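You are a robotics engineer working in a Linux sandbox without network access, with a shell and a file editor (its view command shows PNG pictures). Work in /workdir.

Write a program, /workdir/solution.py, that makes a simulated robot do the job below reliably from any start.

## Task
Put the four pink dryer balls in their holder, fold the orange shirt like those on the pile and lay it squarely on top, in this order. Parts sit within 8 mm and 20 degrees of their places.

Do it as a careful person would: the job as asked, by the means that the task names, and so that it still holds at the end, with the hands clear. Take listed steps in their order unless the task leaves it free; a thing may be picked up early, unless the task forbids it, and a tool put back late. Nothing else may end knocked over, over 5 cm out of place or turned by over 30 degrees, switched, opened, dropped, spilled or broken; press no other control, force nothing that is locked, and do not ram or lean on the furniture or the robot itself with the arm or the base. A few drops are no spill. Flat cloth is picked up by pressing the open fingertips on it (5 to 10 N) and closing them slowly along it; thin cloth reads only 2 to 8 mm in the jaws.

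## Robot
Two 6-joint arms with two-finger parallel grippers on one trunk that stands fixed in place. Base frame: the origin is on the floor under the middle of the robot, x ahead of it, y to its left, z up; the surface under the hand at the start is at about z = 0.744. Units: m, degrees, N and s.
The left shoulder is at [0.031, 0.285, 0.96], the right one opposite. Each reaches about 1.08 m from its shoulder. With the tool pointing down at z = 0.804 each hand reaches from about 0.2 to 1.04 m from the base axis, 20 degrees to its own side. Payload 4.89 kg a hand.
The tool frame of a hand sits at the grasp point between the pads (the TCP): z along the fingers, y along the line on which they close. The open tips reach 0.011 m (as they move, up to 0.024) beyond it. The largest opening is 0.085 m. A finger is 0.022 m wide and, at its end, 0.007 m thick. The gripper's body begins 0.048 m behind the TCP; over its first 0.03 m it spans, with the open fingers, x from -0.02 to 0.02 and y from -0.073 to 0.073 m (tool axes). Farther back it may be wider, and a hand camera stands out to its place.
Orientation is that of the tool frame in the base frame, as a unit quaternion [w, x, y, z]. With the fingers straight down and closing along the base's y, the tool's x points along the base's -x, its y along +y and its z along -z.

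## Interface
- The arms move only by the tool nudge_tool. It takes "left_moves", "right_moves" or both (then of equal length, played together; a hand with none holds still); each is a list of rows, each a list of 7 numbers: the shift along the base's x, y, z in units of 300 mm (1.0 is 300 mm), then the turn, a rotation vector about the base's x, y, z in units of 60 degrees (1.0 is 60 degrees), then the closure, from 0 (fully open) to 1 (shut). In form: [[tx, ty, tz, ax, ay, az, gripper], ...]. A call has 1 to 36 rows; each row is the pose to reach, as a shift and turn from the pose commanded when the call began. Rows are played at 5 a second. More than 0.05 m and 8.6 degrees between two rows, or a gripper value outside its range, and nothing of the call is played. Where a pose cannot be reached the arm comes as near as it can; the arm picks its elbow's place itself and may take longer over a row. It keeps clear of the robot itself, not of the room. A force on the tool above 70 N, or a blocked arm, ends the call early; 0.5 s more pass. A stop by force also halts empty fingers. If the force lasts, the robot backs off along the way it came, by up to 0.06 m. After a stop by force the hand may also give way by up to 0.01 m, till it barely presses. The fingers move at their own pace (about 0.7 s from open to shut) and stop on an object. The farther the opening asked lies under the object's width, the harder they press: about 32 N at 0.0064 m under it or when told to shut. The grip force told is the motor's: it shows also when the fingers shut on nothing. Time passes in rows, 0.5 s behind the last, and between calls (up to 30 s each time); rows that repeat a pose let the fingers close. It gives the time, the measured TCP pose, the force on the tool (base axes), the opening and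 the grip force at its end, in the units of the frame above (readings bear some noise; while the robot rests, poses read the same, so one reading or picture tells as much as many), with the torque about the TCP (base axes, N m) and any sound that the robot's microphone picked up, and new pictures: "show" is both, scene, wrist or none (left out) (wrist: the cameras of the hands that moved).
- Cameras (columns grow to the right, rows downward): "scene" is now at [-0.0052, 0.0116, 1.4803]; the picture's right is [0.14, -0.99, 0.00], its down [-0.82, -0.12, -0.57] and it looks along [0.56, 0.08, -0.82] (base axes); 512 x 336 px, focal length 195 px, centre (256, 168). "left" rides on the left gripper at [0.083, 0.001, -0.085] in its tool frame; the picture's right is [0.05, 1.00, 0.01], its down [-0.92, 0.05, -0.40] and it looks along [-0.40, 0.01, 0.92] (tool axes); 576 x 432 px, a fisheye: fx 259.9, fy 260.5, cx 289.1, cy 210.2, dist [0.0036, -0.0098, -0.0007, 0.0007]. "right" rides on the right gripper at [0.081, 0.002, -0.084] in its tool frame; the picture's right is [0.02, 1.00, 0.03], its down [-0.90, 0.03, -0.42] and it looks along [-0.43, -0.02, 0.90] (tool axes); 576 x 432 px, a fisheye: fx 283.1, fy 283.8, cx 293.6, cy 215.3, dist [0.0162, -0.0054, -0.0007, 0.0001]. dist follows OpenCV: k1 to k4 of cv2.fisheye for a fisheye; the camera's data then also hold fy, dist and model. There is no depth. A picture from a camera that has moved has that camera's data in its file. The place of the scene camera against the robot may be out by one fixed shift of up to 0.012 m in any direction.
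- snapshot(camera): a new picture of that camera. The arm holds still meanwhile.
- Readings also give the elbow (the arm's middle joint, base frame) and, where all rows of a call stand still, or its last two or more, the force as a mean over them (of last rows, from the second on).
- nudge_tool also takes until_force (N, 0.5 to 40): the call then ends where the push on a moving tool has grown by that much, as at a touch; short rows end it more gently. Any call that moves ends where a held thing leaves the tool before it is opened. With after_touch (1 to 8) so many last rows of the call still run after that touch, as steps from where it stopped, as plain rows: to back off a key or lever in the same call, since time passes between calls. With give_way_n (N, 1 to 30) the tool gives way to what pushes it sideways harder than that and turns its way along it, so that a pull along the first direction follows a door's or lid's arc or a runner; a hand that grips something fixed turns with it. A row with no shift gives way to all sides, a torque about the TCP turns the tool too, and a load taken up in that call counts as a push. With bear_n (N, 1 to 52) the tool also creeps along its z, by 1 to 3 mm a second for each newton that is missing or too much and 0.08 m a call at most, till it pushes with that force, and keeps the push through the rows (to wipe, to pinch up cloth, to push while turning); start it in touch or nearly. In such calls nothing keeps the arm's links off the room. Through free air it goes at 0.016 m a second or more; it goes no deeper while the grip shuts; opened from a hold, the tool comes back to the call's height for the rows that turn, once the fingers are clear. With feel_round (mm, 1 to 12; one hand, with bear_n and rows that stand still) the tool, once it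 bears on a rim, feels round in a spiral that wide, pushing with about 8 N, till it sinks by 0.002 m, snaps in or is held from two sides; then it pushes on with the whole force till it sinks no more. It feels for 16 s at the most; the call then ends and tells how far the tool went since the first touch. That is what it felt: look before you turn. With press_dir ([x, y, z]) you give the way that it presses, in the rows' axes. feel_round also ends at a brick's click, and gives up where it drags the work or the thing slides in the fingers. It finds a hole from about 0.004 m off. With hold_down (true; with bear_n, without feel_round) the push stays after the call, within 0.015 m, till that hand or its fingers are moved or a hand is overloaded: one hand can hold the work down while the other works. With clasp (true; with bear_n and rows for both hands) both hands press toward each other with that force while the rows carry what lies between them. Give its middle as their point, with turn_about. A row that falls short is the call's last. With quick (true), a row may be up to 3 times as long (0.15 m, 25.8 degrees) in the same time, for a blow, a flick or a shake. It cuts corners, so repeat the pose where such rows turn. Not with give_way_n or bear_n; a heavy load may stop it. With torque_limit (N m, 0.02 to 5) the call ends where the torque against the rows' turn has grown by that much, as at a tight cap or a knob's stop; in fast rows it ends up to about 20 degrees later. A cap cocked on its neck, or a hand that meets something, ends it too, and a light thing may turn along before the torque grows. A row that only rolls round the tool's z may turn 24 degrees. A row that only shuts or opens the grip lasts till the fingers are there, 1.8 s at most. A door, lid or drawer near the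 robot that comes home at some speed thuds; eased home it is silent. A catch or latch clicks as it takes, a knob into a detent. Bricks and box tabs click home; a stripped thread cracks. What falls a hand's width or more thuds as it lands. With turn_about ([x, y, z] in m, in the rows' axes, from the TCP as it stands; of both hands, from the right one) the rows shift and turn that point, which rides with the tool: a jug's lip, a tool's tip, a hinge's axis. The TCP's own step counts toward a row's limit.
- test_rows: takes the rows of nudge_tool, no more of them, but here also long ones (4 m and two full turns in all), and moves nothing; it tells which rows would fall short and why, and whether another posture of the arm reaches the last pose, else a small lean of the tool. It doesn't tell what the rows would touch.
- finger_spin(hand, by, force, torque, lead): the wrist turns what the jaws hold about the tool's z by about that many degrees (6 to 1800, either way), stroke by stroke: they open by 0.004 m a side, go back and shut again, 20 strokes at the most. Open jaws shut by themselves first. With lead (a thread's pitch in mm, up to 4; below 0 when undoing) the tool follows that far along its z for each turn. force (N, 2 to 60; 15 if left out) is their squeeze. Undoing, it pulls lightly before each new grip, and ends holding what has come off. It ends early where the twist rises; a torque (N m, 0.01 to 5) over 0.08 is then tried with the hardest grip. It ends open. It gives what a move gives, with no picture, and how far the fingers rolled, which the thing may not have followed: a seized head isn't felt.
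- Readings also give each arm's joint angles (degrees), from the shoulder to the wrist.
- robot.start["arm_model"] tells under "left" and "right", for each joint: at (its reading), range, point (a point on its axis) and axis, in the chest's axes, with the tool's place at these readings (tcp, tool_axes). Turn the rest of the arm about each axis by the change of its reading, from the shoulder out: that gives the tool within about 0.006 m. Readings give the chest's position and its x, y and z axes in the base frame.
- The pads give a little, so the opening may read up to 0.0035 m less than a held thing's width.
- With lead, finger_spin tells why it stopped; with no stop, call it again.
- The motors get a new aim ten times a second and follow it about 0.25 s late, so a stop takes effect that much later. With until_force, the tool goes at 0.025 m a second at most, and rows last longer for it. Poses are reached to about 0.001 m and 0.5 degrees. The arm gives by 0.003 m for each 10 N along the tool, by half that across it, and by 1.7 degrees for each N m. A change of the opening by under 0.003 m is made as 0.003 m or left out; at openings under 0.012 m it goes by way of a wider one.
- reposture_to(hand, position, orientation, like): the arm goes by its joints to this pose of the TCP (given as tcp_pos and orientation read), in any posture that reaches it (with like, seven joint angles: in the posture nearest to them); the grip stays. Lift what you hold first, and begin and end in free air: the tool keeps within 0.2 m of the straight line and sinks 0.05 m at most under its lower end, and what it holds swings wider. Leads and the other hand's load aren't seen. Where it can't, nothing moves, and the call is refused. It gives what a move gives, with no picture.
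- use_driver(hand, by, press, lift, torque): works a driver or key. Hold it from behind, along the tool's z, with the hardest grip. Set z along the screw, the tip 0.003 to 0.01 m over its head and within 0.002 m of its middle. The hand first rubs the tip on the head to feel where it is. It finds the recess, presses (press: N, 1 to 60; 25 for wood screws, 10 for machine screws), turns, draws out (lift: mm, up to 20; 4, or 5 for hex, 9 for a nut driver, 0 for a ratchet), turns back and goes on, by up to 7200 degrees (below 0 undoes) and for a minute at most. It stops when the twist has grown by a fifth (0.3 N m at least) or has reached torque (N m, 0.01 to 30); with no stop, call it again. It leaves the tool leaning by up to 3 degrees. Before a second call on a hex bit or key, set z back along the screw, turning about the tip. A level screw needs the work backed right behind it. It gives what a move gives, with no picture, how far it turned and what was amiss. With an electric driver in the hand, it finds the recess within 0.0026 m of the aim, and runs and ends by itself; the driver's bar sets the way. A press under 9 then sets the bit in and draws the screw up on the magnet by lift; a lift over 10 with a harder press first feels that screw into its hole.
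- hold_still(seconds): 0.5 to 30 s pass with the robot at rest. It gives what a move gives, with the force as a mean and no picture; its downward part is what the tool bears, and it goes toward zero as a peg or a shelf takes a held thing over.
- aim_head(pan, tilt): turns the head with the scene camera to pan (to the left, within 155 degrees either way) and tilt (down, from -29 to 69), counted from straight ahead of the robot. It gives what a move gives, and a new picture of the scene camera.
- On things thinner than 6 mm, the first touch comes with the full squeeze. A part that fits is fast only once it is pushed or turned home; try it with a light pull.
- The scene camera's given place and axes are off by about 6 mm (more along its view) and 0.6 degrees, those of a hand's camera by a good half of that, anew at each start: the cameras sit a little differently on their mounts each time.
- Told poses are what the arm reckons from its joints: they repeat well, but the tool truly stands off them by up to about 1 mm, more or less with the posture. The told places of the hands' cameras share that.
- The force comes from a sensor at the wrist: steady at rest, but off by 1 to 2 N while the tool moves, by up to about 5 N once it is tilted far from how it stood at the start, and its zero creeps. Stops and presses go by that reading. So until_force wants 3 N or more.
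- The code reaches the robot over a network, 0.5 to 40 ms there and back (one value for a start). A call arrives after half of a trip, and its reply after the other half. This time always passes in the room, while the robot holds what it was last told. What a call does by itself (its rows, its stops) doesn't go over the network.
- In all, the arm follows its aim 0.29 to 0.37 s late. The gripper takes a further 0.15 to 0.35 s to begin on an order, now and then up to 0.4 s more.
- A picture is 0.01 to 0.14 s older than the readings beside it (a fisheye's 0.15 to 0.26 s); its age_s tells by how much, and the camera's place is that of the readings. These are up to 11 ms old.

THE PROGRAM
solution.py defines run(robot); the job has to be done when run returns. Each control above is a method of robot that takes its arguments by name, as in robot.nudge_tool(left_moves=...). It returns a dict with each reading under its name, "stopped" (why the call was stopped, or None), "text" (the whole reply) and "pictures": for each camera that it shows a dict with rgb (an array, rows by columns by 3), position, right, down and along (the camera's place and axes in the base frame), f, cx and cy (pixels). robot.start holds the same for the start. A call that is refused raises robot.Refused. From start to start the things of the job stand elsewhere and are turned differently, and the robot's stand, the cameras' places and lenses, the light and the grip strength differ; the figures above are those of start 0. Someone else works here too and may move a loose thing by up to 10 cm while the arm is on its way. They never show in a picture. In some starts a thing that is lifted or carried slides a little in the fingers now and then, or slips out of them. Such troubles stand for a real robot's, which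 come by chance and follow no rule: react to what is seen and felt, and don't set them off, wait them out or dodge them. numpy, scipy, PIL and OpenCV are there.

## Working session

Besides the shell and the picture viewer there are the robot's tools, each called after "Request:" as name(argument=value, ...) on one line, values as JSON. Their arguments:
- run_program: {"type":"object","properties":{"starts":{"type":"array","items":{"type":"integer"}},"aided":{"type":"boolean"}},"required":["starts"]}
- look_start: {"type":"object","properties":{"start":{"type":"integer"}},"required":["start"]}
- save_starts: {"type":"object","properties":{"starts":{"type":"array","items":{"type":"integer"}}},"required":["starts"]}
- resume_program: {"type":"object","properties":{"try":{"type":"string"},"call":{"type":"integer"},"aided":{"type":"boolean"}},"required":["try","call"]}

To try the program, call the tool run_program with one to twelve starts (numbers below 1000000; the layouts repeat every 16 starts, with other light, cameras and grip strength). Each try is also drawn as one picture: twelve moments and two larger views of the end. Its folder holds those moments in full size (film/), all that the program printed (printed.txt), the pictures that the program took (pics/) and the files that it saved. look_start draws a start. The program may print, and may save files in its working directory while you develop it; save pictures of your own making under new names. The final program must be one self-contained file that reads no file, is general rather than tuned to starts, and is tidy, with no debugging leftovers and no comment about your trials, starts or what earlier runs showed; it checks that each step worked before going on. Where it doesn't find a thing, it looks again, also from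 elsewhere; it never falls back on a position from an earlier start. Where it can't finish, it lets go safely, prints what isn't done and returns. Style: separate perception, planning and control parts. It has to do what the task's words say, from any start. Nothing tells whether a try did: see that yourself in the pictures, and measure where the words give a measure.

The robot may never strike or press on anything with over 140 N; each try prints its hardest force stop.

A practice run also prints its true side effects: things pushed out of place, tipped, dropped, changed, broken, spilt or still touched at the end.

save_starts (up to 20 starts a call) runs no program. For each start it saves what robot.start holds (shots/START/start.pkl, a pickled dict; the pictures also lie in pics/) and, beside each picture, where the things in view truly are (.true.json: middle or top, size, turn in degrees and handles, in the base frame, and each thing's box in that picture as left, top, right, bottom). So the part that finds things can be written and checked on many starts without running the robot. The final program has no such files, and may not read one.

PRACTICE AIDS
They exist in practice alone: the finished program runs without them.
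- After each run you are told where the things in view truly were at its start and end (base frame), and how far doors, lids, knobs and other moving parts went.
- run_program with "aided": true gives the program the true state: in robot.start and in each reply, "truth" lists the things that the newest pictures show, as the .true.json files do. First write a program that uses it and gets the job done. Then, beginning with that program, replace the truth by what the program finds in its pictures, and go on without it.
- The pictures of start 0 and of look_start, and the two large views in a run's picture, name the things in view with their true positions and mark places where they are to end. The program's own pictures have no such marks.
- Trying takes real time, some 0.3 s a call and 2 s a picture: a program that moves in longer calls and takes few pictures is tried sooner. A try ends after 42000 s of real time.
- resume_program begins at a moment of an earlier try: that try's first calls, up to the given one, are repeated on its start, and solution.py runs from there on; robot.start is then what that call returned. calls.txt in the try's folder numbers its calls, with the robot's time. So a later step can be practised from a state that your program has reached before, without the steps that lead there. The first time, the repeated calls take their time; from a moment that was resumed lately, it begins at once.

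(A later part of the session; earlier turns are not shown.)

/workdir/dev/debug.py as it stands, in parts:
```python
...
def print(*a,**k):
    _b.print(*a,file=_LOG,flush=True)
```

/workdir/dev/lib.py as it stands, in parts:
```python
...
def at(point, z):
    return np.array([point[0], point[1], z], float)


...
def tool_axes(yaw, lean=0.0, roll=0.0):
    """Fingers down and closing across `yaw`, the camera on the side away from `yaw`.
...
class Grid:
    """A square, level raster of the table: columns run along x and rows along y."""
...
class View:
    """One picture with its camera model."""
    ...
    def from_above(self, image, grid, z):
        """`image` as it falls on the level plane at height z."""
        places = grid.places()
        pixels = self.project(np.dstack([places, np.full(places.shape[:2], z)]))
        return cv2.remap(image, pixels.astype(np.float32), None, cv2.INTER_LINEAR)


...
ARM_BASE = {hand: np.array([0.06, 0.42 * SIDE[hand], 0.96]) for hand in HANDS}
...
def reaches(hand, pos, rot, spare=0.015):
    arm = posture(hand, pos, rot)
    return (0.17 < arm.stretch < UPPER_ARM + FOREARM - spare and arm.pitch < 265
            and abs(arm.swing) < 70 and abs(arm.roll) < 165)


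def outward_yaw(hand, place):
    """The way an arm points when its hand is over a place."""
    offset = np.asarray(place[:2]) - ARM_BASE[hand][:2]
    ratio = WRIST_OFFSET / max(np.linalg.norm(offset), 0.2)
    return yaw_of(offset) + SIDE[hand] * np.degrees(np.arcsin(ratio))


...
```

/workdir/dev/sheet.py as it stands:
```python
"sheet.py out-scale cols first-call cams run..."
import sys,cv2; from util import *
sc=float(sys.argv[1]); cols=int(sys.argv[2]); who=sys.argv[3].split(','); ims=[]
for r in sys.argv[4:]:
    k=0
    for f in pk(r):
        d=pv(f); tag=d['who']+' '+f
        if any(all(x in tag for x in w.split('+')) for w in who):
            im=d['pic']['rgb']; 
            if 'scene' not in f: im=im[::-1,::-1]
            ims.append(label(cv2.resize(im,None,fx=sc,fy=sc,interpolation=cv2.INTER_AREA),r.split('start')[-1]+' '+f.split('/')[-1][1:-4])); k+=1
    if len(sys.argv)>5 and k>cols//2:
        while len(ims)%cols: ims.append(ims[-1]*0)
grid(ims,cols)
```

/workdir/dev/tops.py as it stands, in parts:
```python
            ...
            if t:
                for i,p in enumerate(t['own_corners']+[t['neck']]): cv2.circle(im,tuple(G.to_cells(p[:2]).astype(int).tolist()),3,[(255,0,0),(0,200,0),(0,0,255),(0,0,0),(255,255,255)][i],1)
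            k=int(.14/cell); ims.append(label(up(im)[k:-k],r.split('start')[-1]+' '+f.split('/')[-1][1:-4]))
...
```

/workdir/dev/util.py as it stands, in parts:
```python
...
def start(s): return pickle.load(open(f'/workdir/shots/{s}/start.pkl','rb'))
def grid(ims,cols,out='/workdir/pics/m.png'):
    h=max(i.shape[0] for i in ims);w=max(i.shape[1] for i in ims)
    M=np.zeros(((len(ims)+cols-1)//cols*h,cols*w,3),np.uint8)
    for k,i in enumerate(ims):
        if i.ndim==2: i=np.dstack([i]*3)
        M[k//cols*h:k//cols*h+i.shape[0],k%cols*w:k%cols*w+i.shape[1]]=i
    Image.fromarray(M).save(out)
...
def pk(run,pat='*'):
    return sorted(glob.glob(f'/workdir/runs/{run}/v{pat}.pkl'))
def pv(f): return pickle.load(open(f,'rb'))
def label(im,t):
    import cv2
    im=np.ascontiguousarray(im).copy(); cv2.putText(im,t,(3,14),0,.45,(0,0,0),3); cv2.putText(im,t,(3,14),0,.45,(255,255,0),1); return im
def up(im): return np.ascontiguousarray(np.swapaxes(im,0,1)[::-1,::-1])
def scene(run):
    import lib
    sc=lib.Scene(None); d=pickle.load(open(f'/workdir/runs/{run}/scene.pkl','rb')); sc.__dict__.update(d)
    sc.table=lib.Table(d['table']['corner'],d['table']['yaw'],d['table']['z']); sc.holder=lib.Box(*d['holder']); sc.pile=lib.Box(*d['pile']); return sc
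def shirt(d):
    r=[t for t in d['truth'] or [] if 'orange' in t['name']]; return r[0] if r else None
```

View /workdir/pics/m.png

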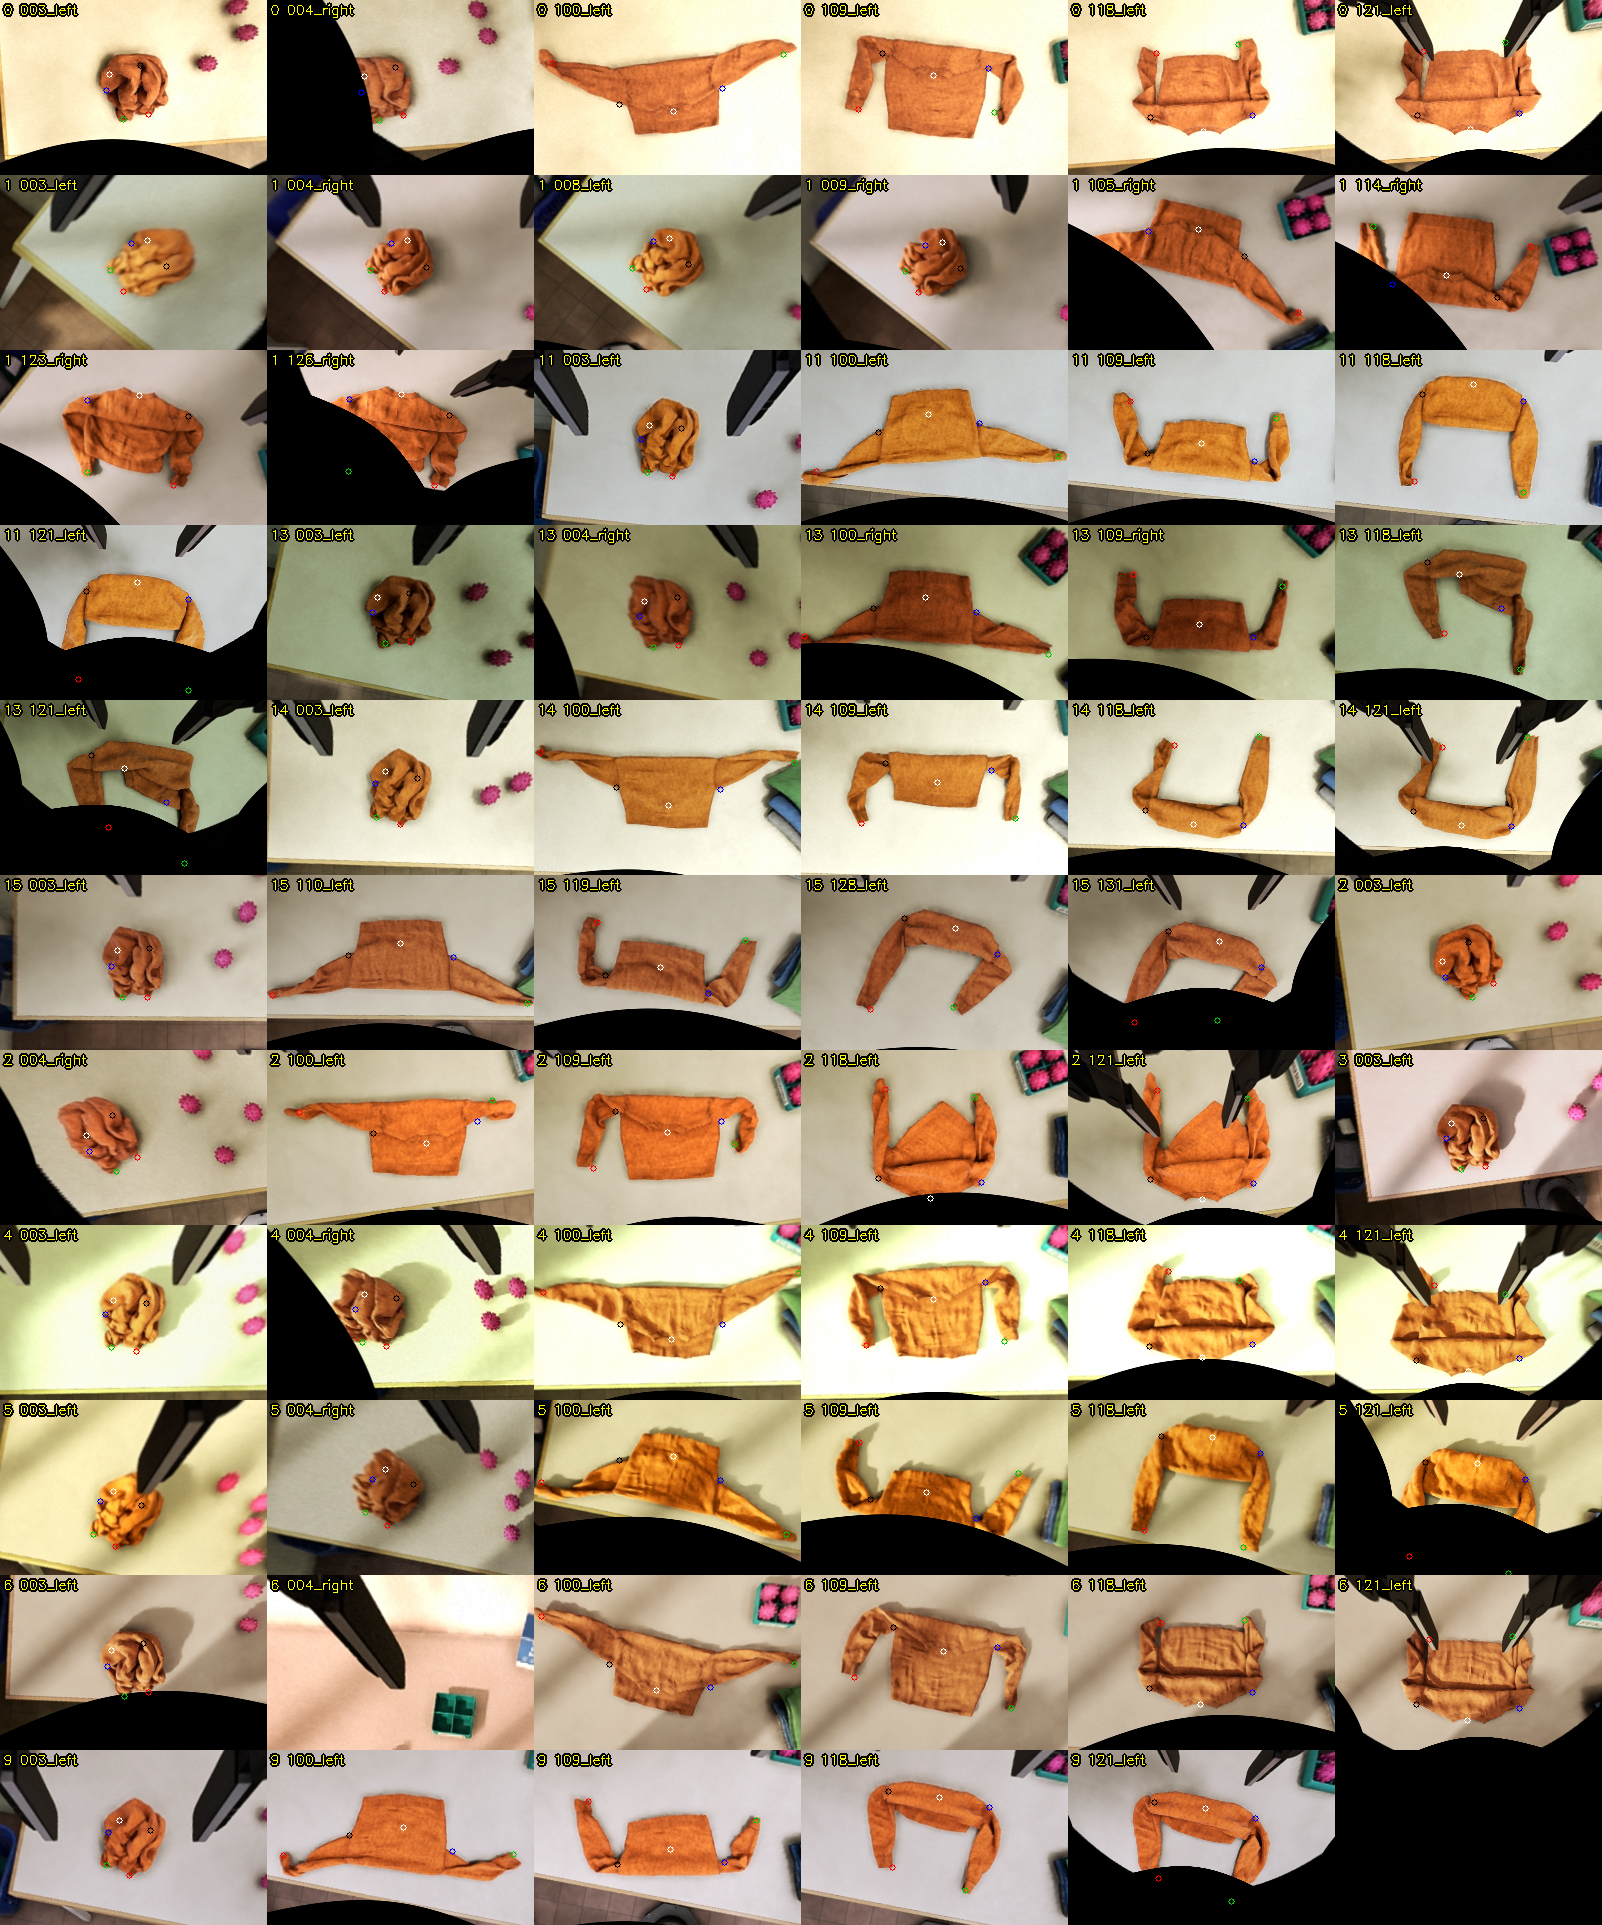

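```bash
cd /workdir/dev; for s in 4 14; do sed -n '/BALLS DONE/,/laid/p' ../runs/006_start$s/log.txt | grep -v SHIRT| cut -c1-220; python3 -c "
from util import *
sc=scene('006_start$s'); print(sc.pile, sc.holder, sc.z)"; done; python3 sheet.py 0.75 4 scene+hang,scene+lay,scene+take_low,scene+_shirt\<run 006_start4 006_start14
```

```text
BALLS DONE 73
Trail(cost=np.float64(0.06582909295871765), holder='left', start=array([0.6529294 , 0.06933366]), end=array([0.64559939, 0.48926969]))
[74] face<run<<module> rows=aim_head dt=1.1 t=86.6 real=84 
[75] grab_heap<run<<module> rows=14q dt=5.1 t=91.7 real=144 l:[0.728,0.252,0.798] F[0.7,0.3,3.6] g9.7 r:[0.42,-0.58,1.047] F[1.0,-0.2,-0.5] g85.1 
[76] hang<run<<module> rows=12q dt=3.0 t=94.7 real=218 l:[0.653,0.069,1.367] F[1.2,-0.2,-1.0] g8.8 r:[0.421,-0.58,1.047] F[0.9,0.0,-0.1] g85.1 
LENGTH 0.436
[79] take_lowest_point<run<<module> rows=15q dt=3.7 t=98.4 real=304 l:[0.646,0.489,0.837] F[0.0,-1.0,0.6] g8.8 
[80] release<take_lowest_point<run rows=3 dt=2.0 t=100.4 real=333 l:[0.645,0.489,0.907] F[-0.1,0.1,-0.3] g70.4 
[81] take_lowest_point<run<<module> rows=6q dt=2.6 t=103.0 real=335 l:[0.701,0.155,0.932] F[-0.1,-0.1,0.4] g85.1 
TIP [0.62087266 0.1417533 ]
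[84] pinch<take_lowest_point<run rows=16q dt=4.8 t=107.8 real=369 l:[0.621,0.142,0.773] F[-1.0,0.3,3.1] g4.0 
[85] hang<run<<module> rows=15q dt=4.5 t=112.3 real=444 l:[0.653,0.069,1.567] F[3.4,0.2,-2.2] g4.0 r:[0.42,-0.58,1.047] F[1.1,-0.1,-0.1] g85.1 
LENGTH 0.752
[88] take_lowest_point<run<<module> rows=11q dt=2.9 t=115.2 real=483 l:[0.647,0.426,1.259] F[0.2,-0.5,0.0] g4.0 
[89] take_lowest_point<run<<module> rows=10q dt=2.7 t=117.9 real=521 r:[0.702,0.07,0.932] F[0.9,-0.2,-0.2] g85.1 
TIP [0.63791615 0.04596654]
[92] pinch<take_lowest_point<run rows=16q dt=5.0 t=122.9 real=591 r:[0.638,0.046,0.773] F[1.2,0.3,0.9] g4.0 
LAY [0.81290503 0.07212605] [0.9998477  0.01745241] 0.62
[93] lay<run<<module> rows=9q dt=3.4 t=126.3 real=652 l:[0.615,0.379,1.077] F[0.1,-0.5,0.4] g4.0 r:[0.627,-0.24,1.076] F[1.2,0.2,-0.9] g4.0 
[94] lay<run<<module> rows=17 dt=4.3 t=130.6 real=731 l:[0.614,0.457,1.077] F[0.1,-3.1,0.0] g4.4 r:[0.628,-0.318,1.076] F[1.3,2.6,-0.8] g4.0 STOP stopped in row 17 (right hand): the force on the tool changed by as much a
     TEXT stopped in row 17 (right hand): the force on the tool changed by as much as was asked; the commanded pose now lies on the row's line, as far along as the tool got
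SPAN 0.7651230160432599
[95] lay<run<<module> rows=5 dt=1.6 t=132.2 real=761 l:[0.496,0.449,1.027] F[0.2,-2.2,0.1] g4.4 r:[0.51,-0.316,1.027] F[1.5,1.8,-0.8] g4.0 
[97] lay<run<<module> rows=12 dt=3.1 t=135.3 real=838 l:[0.807,0.455,0.775] F[-0.4,-2.0,0.3] g4.4 r:[0.82,-0.311,0.775] F[1.0,2.2,-0.5] g4.0 
[98] release<lay<run rows=3 dt=2.0 t=137.3 real=872 l:[0.806,0.455,0.845] F[0.1,-0.2,0.1] g50.4 r:[0.82,-0.311,0.845] F[1.8,0.2,-1.0] g49.9 
[99] view<run<<module> rows=9q dt=3.3 t=140.6 real=905 l:[0.72,0.071,1.122] F[-0.2,-0.4,0.3] g85.1 r:[0.42,-0.582,1.048] F[1.1,0.1,-0.7] g85.1 
Box(centre=array([ 0.66472009, -0.37695996]), size=array([0.1748    , 0.17160001]), yaw=36.869895935058594) Box(centre=array([ 0.97083957, -0.30339268]), size=array([0.12435486, 0.12378332]), yaw=63.178016662597656) 0.7469197217336865
BALLS DONE 73
Trail(cost=np.float64(0.039652867082711964), holder='left', start=array([0.64722898, 0.07900566]), end=array([0.66188677, 0.49874981]))
[74] face<run<<module> rows=aim_head dt=1.3 t=90.8 real=94 
[75] grab_heap<run<<module> rows=14q dt=6.1 t=96.9 real=180 l:[0.716,0.342,0.797] F[-0.2,-0.7,2.5] g7.9 r:[0.42,-0.58,1.046] F[0.1,0.4,-0.2] g85.1 
[76] hang<run<<module> rows=12q dt=3.0 t=99.9 real=250 l:[0.647,0.079,1.367] F[-0.8,-0.9,0.4] g7.6 r:[0.42,-0.579,1.046] F[-0.3,0.3,0.1] g85.1 
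LENGTH 0.42
[79] take_lowest_point<run<<module> rows=16q dt=4.0 t=103.9 real=339 l:[0.662,0.498,0.838] F[-0.5,-0.1,0.9] g7.6 
[80] release<take_lowest_point<run rows=3 dt=2.0 t=105.9 real=371 l:[0.662,0.498,0.907] F[-0.2,0.1,0.3] g70.0 
[81] take_lowest_point<run<<module> rows=6q dt=1.9 t=107.8 real=372 l:[0.7,0.16,0.932] F[-0.1,-0.1,0.3] g85.1 
TIP [0.64188975 0.11281909]
[84] pinch<take_lowest_point<run rows=15q dt=4.6 t=112.4 real=404 l:[0.642,0.112,0.773] F[0.4,0.1,0.5] g7.9 
[85] hang<run<<module> rows=14q dt=3.4 t=115.8 real=486 l:[0.647,0.079,1.567] F[-1.3,-2.2,0.1] g5.2 r:[0.42,-0.58,1.046] F[-0.8,0.1,-0.3] g85.1 
LENGTH 0.82
[88] take_lowest_point<run<<module> rows=11q dt=3.0 t=118.8 real=539 l:[0.659,0.436,1.327] F[0.1,-0.5,0.3] g5.2 
[89] take_lowest_point<run<<module> rows=10q dt=2.6 t=121.4 real=582 r:[0.696,0.078,0.931] F[-0.6,-0.2,0.4] g85.1 
TIP [0.64029886 0.16582926]
[92] pinch<take_lowest_point<run rows=16q dt=5.1 t=126.5 real=669 r:[0.64,0.166,0.772] F[-0.5,-0.3,3.3] g5.2 
LAY [0.86709497 0.07132777] [ 0.99939083 -0.0348995 ] 0.62
[93] lay<run<<module> rows=10q dt=3.6 t=130.1 real=753 l:[0.686,0.387,1.077] F[0.4,-0.7,0.3] g5.2 r:[0.665,-0.23,1.076] F[0.2,0.6,-0.3] g5.2 
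[94] lay<run<<module> rows=17 dt=4.4 t=134.5 real=855 l:[0.689,0.467,1.077] F[-0.2,-3.1,-0.1] g5.2 r:[0.662,-0.31,1.076] F[0.1,3.5,-0.4] g5.2 STOP stopped in row 17 (right hand): the force on the tool changed by as much 
     TEXT stopped in row 17 (right hand): the force on the tool changed by as much as was asked; the commanded pose now lies on the row's line, as far along as the tool got
SPAN 0.7677619301560086
[95] lay<run<<module> rows=5 dt=1.7 t=136.2 real=891 l:[0.571,0.466,1.027] F[-0.6,-2.5,0.6] g5.2 r:[0.544,-0.301,1.027] F[-0.2,2.6,-0.2] g5.2 
[97] lay<run<<module> rows=12 dt=3.1 t=139.3 real=976 l:[0.88,0.455,0.776] F[-1.5,-2.3,1.6] g5.2 r:[0.853,-0.312,0.775] F[0.0,2.7,2.0] g5.2 
[98] release<lay<run rows=3 dt=2.6 t=141.9 real=1030 l:[0.881,0.455,0.845] F[-0.1,-0.1,0.6] g50.4 r:[0.854,-0.314,0.844] F[-0.6,0.4,0.1] g50.0 
[99] view<run<<module> rows=9q dt=2.5 t=144.4 real=1033 l:[0.774,0.074,1.123] F[0.2,-0.7,-0.1] g85.1 r:[0.419,-0.581,1.047] F[-0.2,0.3,-0.1] g85.1 
Box(centre=array([ 0.6727514 , -0.33627618]), size=array([0.16938983, 0.17236301]), yaw=48.01278305053711) Box(centre=array([ 1.00311674, -0.3158721 ]), size=array([0.12983418, 0.1304603 ]), yaw=10.30484676361084) 0.7471197217336865
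```

View /workdir/pics/m.png

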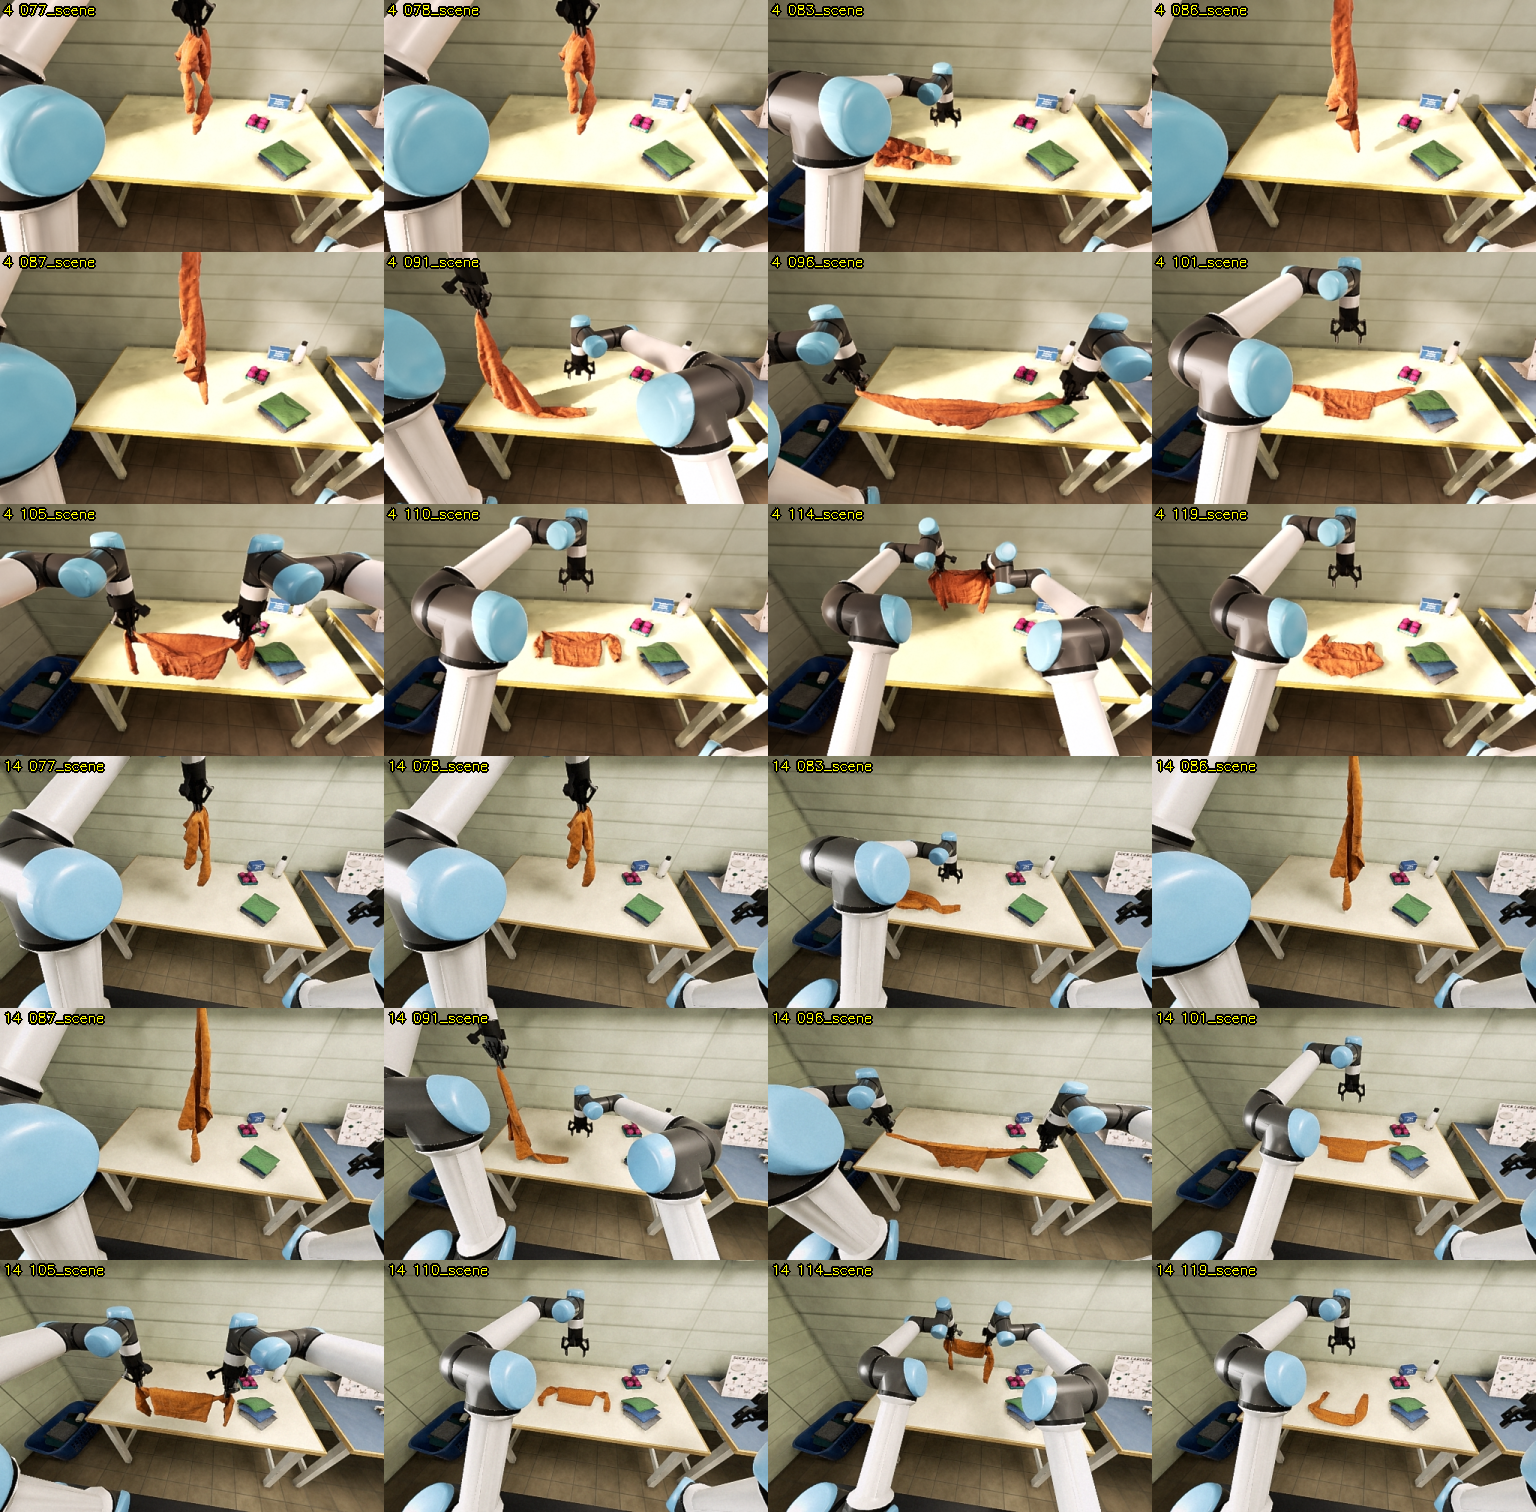

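```bash
cd /workdir/dev; python3 - <<'E'
from util import *
s=start(0)
for h in ('left','right'):
    m=s['arm_model'][h]
    for j in (m['joints'] if isinstance(m,dict) and 'joints' in m else m): print(h,j)
import re,ast,glob
for f in sorted(glob.glob('../runs/00[56]*/log.txt')):
    out=[]
    for l in open(f):
        if 'SHIRT hang' in l:
            d=ast.literal_eval(l[l.index('{'):]); out.append(str([round(p[2]-d['top_z'],2) for p in d['own_corners'][:2]]))
        if l.startswith('LENGTH'): out.append('L%.2f'%float(l.split()[1]))
        if l.startswith('Trail'): out.append(re.search("holder='(.)",l).group(1))
    print(f.split('/')[2],*out)
E
python3 - <<'E'
import sys; sys.path.insert(0,'/workdir/dev')
import cv2; from util import *; from lib import *
ims=[]
for s in (0,1,2,4,5,6,9,11,13,14,15):
    r=f'006_start{s}'; sc=scene(r)
    fs=[f for f in pk(r) if 'scene' not in f and pv(f)['who'].startswith('view<run')]
    for f in (fs[0],fs[-1]):
        d=pv(f); v=View(d['pic']); t=shirt(d)
        G=Grid(t['neck'],0.11,0.0008); ims.append(label(up(v.from_above(v.rgb,G,sc.z+.006)),f'{s}'))
grid(ims,6)
E
```

```text
left at
left range
left point
left axis
left slides
left tcp
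left tool_axes
right at
right range
right point
right axis
right slides
right tcp
right tool_axes
005_start0 [-0.41, -0.32] [-0.02, -0.59]
005_start1 [-0.43, -0.28] [-0.01, -0.6]
005_start10 [-0.43, -0.28] [-0.02, -0.6]
005_start12 [-0.41, -0.31] [-0.03, -0.6]
005_start15 [-0.4, -0.33] [-0.02, -0.07]
005_start2 [-0.41, -0.3] [-0.05, -0.6]
005_start3 [-0.42, -0.32] [-0.04, -0.09]
005_start4 [-0.4, -0.31] [-0.03, -0.59]
005_start5 [-0.4, -0.28] [-0.05, -0.59]
005_start6 [-0.4, -0.33] [-0.02, -0.6]
005_start7 [-0.39, -0.32] [-0.01, -0.48]
005_start8 [-0.38, -0.29] [-0.04, -0.6]
006_start0 l L0.43 [-0.43, -0.32] L0.75 [-0.04, -0.79]
006_start1 r L0.48 [-0.42, -0.3] L0.78 [-0.01, -0.78]
006_start11 l L0.42 [-0.41, -0.29] L0.76 [-0.03, -0.78]
006_start13 l L0.36 [-0.39, -0.29] L0.74 [-0.01, -0.79]
006_start14 l L0.42 [-0.44, -0.29] L0.82 [-0.01, -0.79]
006_start15 l L0.46 [-0.42, -0.32] L0.80 [-0.03, -0.75]
006_start2 l L0.40 [-0.42, -0.29] L0.66 [-0.04, -0.78]
006_start3 l L0.41 [-0.41, -0.3] L0.62 [-0.01, -0.78] L0.54 [-0.59, -0.02]
006_start4 l L0.44 [-0.41, -0.3] L0.75 [-0.01, -0.79]
006_start5 l L0.38 [-0.41, -0.29] L0.80 [-0.01, -0.78]
006_start6 l L0.44 [-0.41, -0.32] L0.80 [-0.01, -0.78]
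006_start9 l L0.39 [-0.42, -0.29] L0.71 [-0.01, -0.78]
```

View /workdir/pics/m.png

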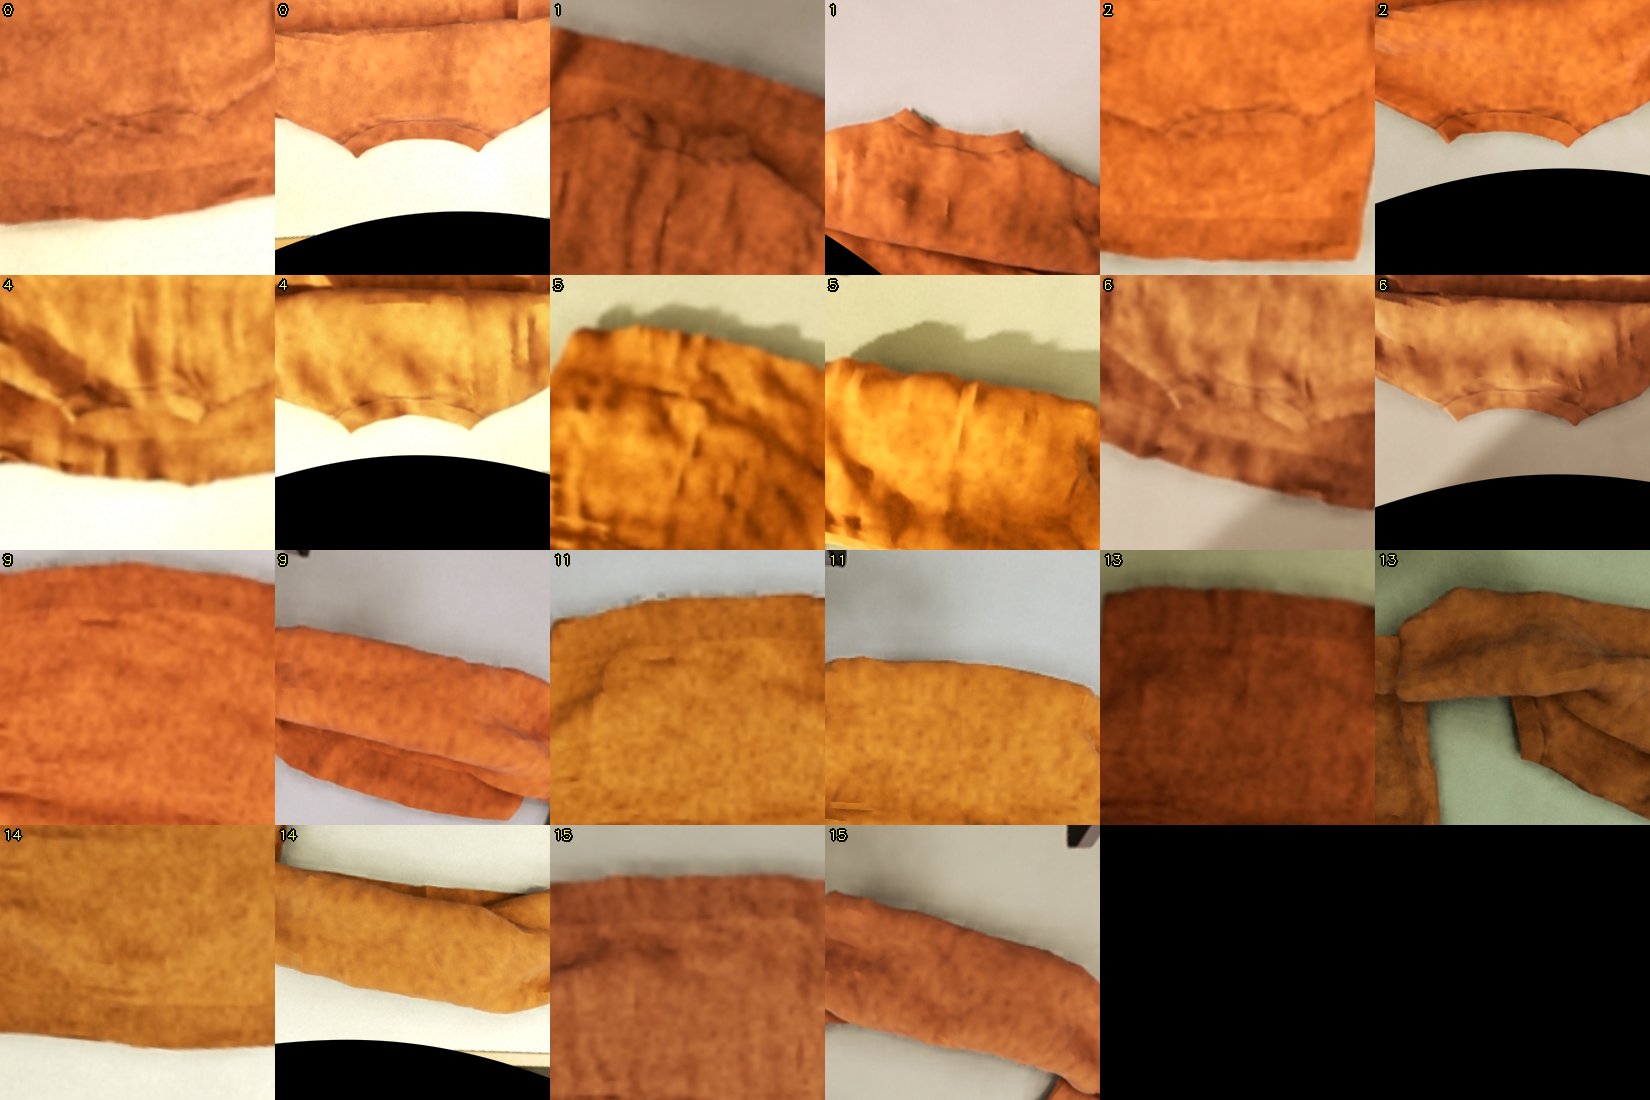

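```bash
cd /workdir/dev; python3 - <<'E'
from util import *
s=start(0)
for h in ('left','right'):
    m=s['arm_model'][h]; print(m['at'],m['range'])
import glob
for L in range(16):
    r=[x for x in (f'006_start{L}',f'005_start{L}') if glob.glob(f'../runs/{x}/scene.pkl')]
    if not r: print(L,'none'); continue
    sc=scene(r[0]); T=sc.table
    f=lambda p:np.round([(p-T.corner)@T.rightward,(p-T.corner)@T.inward],2)
    import lib
    print(L,'pile',f(sc.pile.centre),'holder',f(sc.holder.centre),'heap',f(sc.heap),'Lbase',f(lib.ARM_BASE['left'][:2]),'Rbase',f(lib.ARM_BASE['right'][:2]))
E
python3 sheet.py 1 3 scene+hang\<run 006_start3 006_start2
```

```text
[12.33, 5.15, 0.0, 102.67, 107.86, 89.94, 12.35] [[-170.0, 170.0], [-95.0, 112.0], [0.0, 0.0], [2.0, 164.0], [-66.0, 273.0], [-170.0, 170.0], [-175.0, 175.0]]
[-2.49, 12.88, 0.0, 93.09, 106.01, 90.02, -2.51] [[-170.0, 170.0], [-95.0, 112.0], [0.0, 0.0], [2.0, 164.0], [-66.0, 273.0], [-170.0, 170.0], [-175.0, 175.0]]
0 pile [1.07 0.19] holder [0.91 0.4 ] heap [0.39 0.22] Lbase [ 0.17 -0.19] Rbase [ 1.01 -0.23]
1 pile [1.05 0.17] holder [0.78 0.51] heap [0.35 0.19] Lbase [ 0.27 -0.7 ] Rbase [ 0.94 -0.2 ]
2 pile [1.04 0.15] holder [0.95 0.4 ] heap [0.37 0.22] Lbase [ 0.15 -0.3 ] Rbase [ 0.98 -0.42]
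3 pile [1.03 0.16] holder [1.04 0.44] heap [0.34 0.18] Lbase [ 0.31 -0.23] Rbase [ 1.14 -0.36]
4 pile [1.04 0.14] holder [0.97 0.45] heap [0.41 0.22] Lbase [ 0.23 -0.45] Rbase [ 1.07 -0.46]
5 pile [0.93 0.18] holder [1.   0.47] heap [0.4  0.17] Lbase [ 0.27 -0.55] Rbase [ 1.09 -0.39]
6 pile [1.03 0.16] holder [0.92 0.49] heap [0.4  0.16] Lbase [ 0.29 -0.2 ] Rbase [ 1.13 -0.17]
7 pile [1.03 0.13] holder [0.98 0.35] heap [0.3  0.21] Lbase [ 0.21 -0.2 ] Rbase [ 1.04 -0.33]
8 pile [1.03 0.17] holder [0.95 0.5 ] heap [0.38 0.16] Lbase [ 0.13 -0.38] Rbase [ 0.97 -0.28]
9 pile [1.08 0.18] holder [0.93 0.53] heap [0.32 0.21] Lbase [ 0.34 -0.52] Rbase [ 1.17 -0.37]
10 pile [1.04 0.14] holder [1.05 0.52] heap [0.41 0.25] Lbase [ 0.21 -0.34] Rbase [ 1.05 -0.37]
11 pile [1.07 0.17] holder [1.11 0.39] heap [0.34 0.26] Lbase [ 0.29 -0.47] Rbase [ 1.13 -0.39]
12 pile [1.09 0.19] holder [0.98 0.41] heap [0.4  0.18] Lbase [ 0.2  -0.35] Rbase [ 1.02 -0.55]
13 pile [1.04 0.2 ] holder [0.81 0.54] heap [0.39 0.23] Lbase [ 0.23 -0.43] Rbase [ 1.06 -0.26]
14 pile [1.08 0.2 ] holder [1.05 0.53] heap [0.4  0.22] Lbase [ 0.35 -0.44] Rbase [ 1.19 -0.41]
15 pile [1.02 0.17] holder [0.99 0.51] heap [0.39 0.18] Lbase [ 0.5  -0.41] Rbase [ 1.34 -0.41]
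```

View /workdir/pics/m.png

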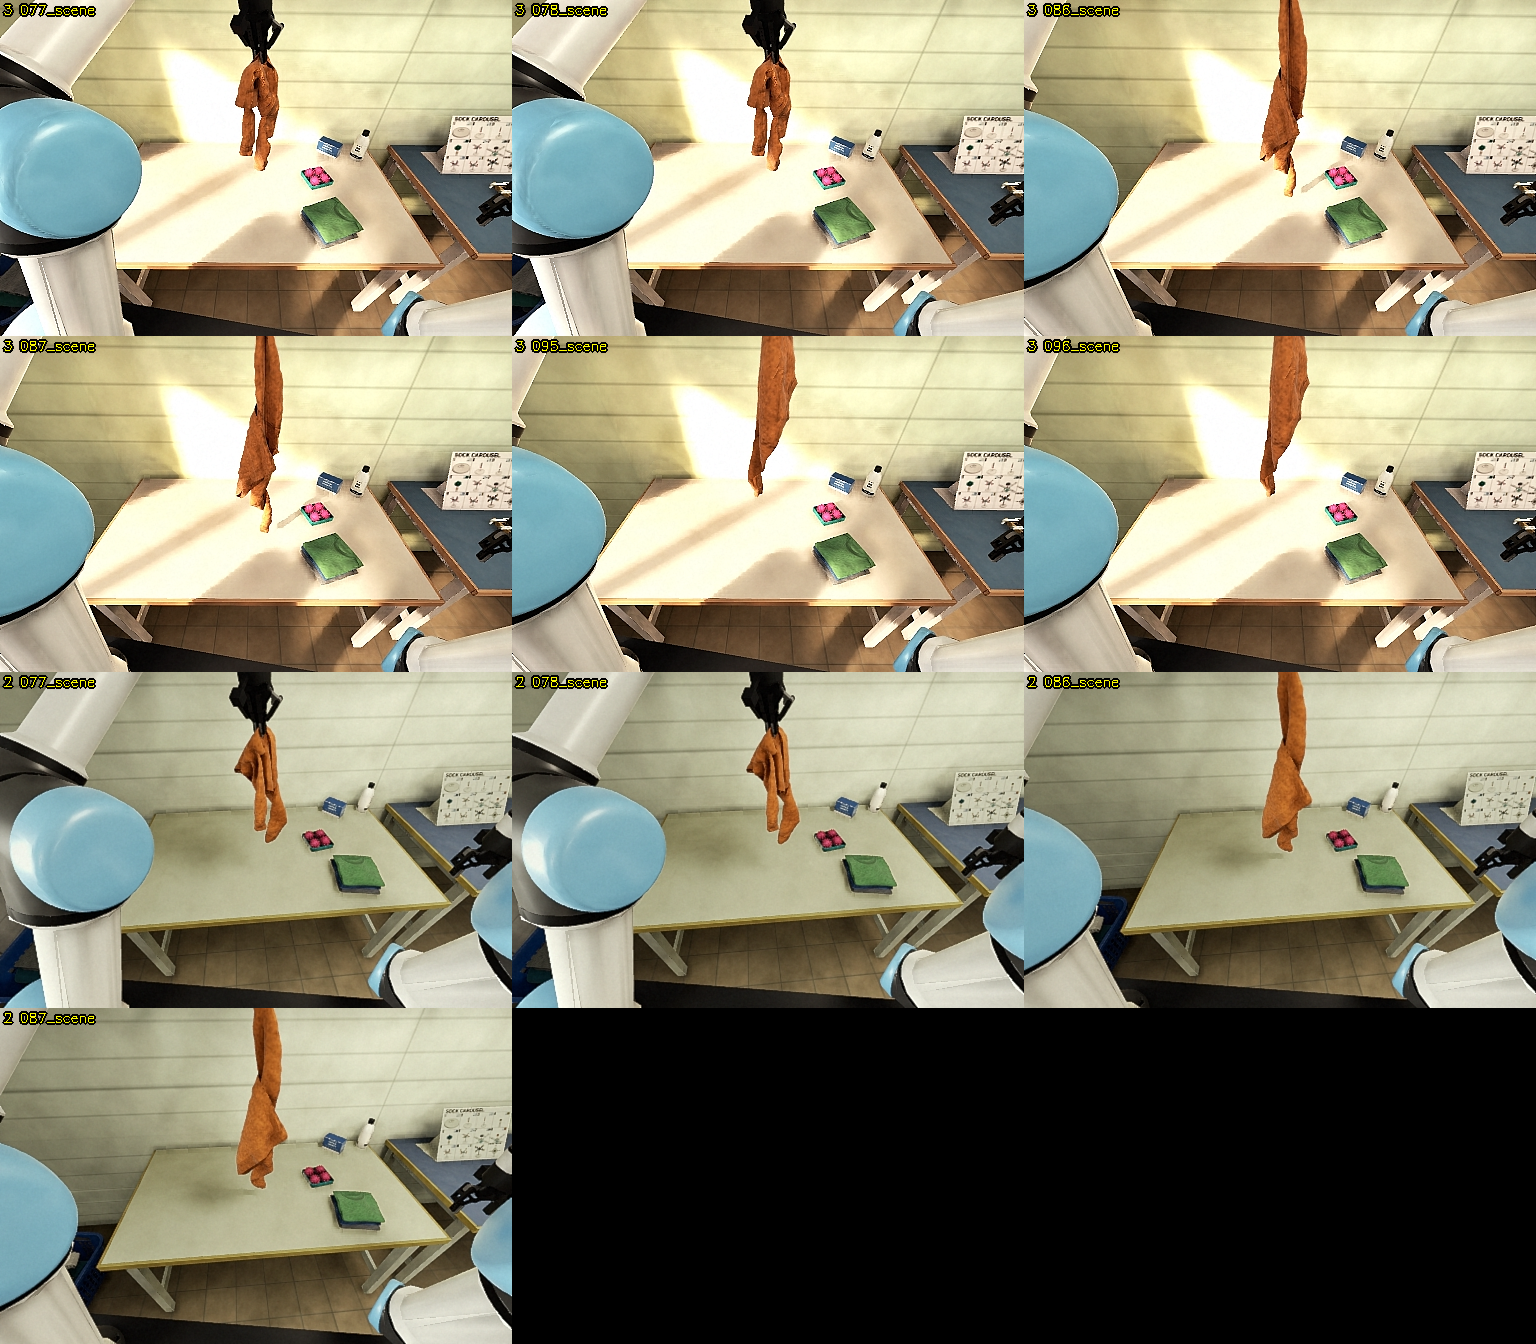

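```bash
cd /workdir/dev; python3 - <<'E'
from util import *; from lib import *
d=pv('../runs/006_start3/v086_scene.pkl'); v=View(d['pic'])
for y in range(160,200,4): print(y,[ (tuple(v.rgb[y,x].tolist()),int(v.hsv[y,x,0]),round(float(v.hsv[y,x,1]),2)) for x in (263,267,280)])
for lean in range(0,60,5):
    rot=tool_axes(0,lean); best=0
    for r in np.arange(.5,1.2,.005):
        p=ARM_BASE['left'][:2]+[r,0]; rot=tool_axes(outward_yaw('left',p),lean)
        if reaches('left',at(p,0.74+.011*abs(rot[2,0]))-0.021*rot[:,2],rot): best=r
    cam=0.011*abs(rot[2,0])-0.021*rot[2,2]+(rot@[.083,0,-.085])[2]
    print(lean,round(best,3),round(cam,3))
E
```

```text
160 [((35, 0, 0), 7, 0.72), ((227, 148, 104), 15, 0.55), ((254, 255, 225), 225, 0.1)]
164 [((94, 48, 27), 15, 0.71), ((194, 107, 58), 17, 0.58), ((255, 255, 231), 229, 0.12)]
168 [((108, 63, 37), 17, 0.67), ((255, 184, 99), 29, 0.49), ((254, 254, 230), 229, 0.13)]
172 [((50, 3, 0), 14, 0.48), ((253, 189, 96), 33, 0.51), ((255, 255, 232), 229, 0.12)]
176 [((255, 255, 205), 81, 0.03), ((255, 238, 129), 48, 0.39), ((253, 254, 231), 230, 0.13)]
180 [((255, 255, 173), 65, 0.17), ((255, 214, 112), 40, 0.45), ((255, 255, 231), 229, 0.12)]
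184 [((255, 252, 161), 61, 0.21), ((255, 207, 115), 34, 0.46), ((255, 255, 227), 231, 0.1)]
188 [((255, 254, 155), 58, 0.26), ((200, 120, 52), 25, 0.61), ((241, 217, 181), 344, 0.08)]
192 [((252, 197, 107), 35, 0.45), ((130, 53, 6), 21, 0.74), ((255, 243, 210), 266, 0.06)]
196 [((255, 255, 200), 38, 0.12), ((116, 65, 13), 25, 0.3), ((252, 253, 229), 230, 0.13)]
0 0.91 0.106
5 0.93 0.099
10 0.955 0.092
15 0.975 0.084
20 0.99 0.075
25 1.01 0.066
30 1.025 0.056
35 1.04 0.046
40 1.05 0.035
45 1.06 0.024
50 1.065 0.013
55 1.07 0.002
```

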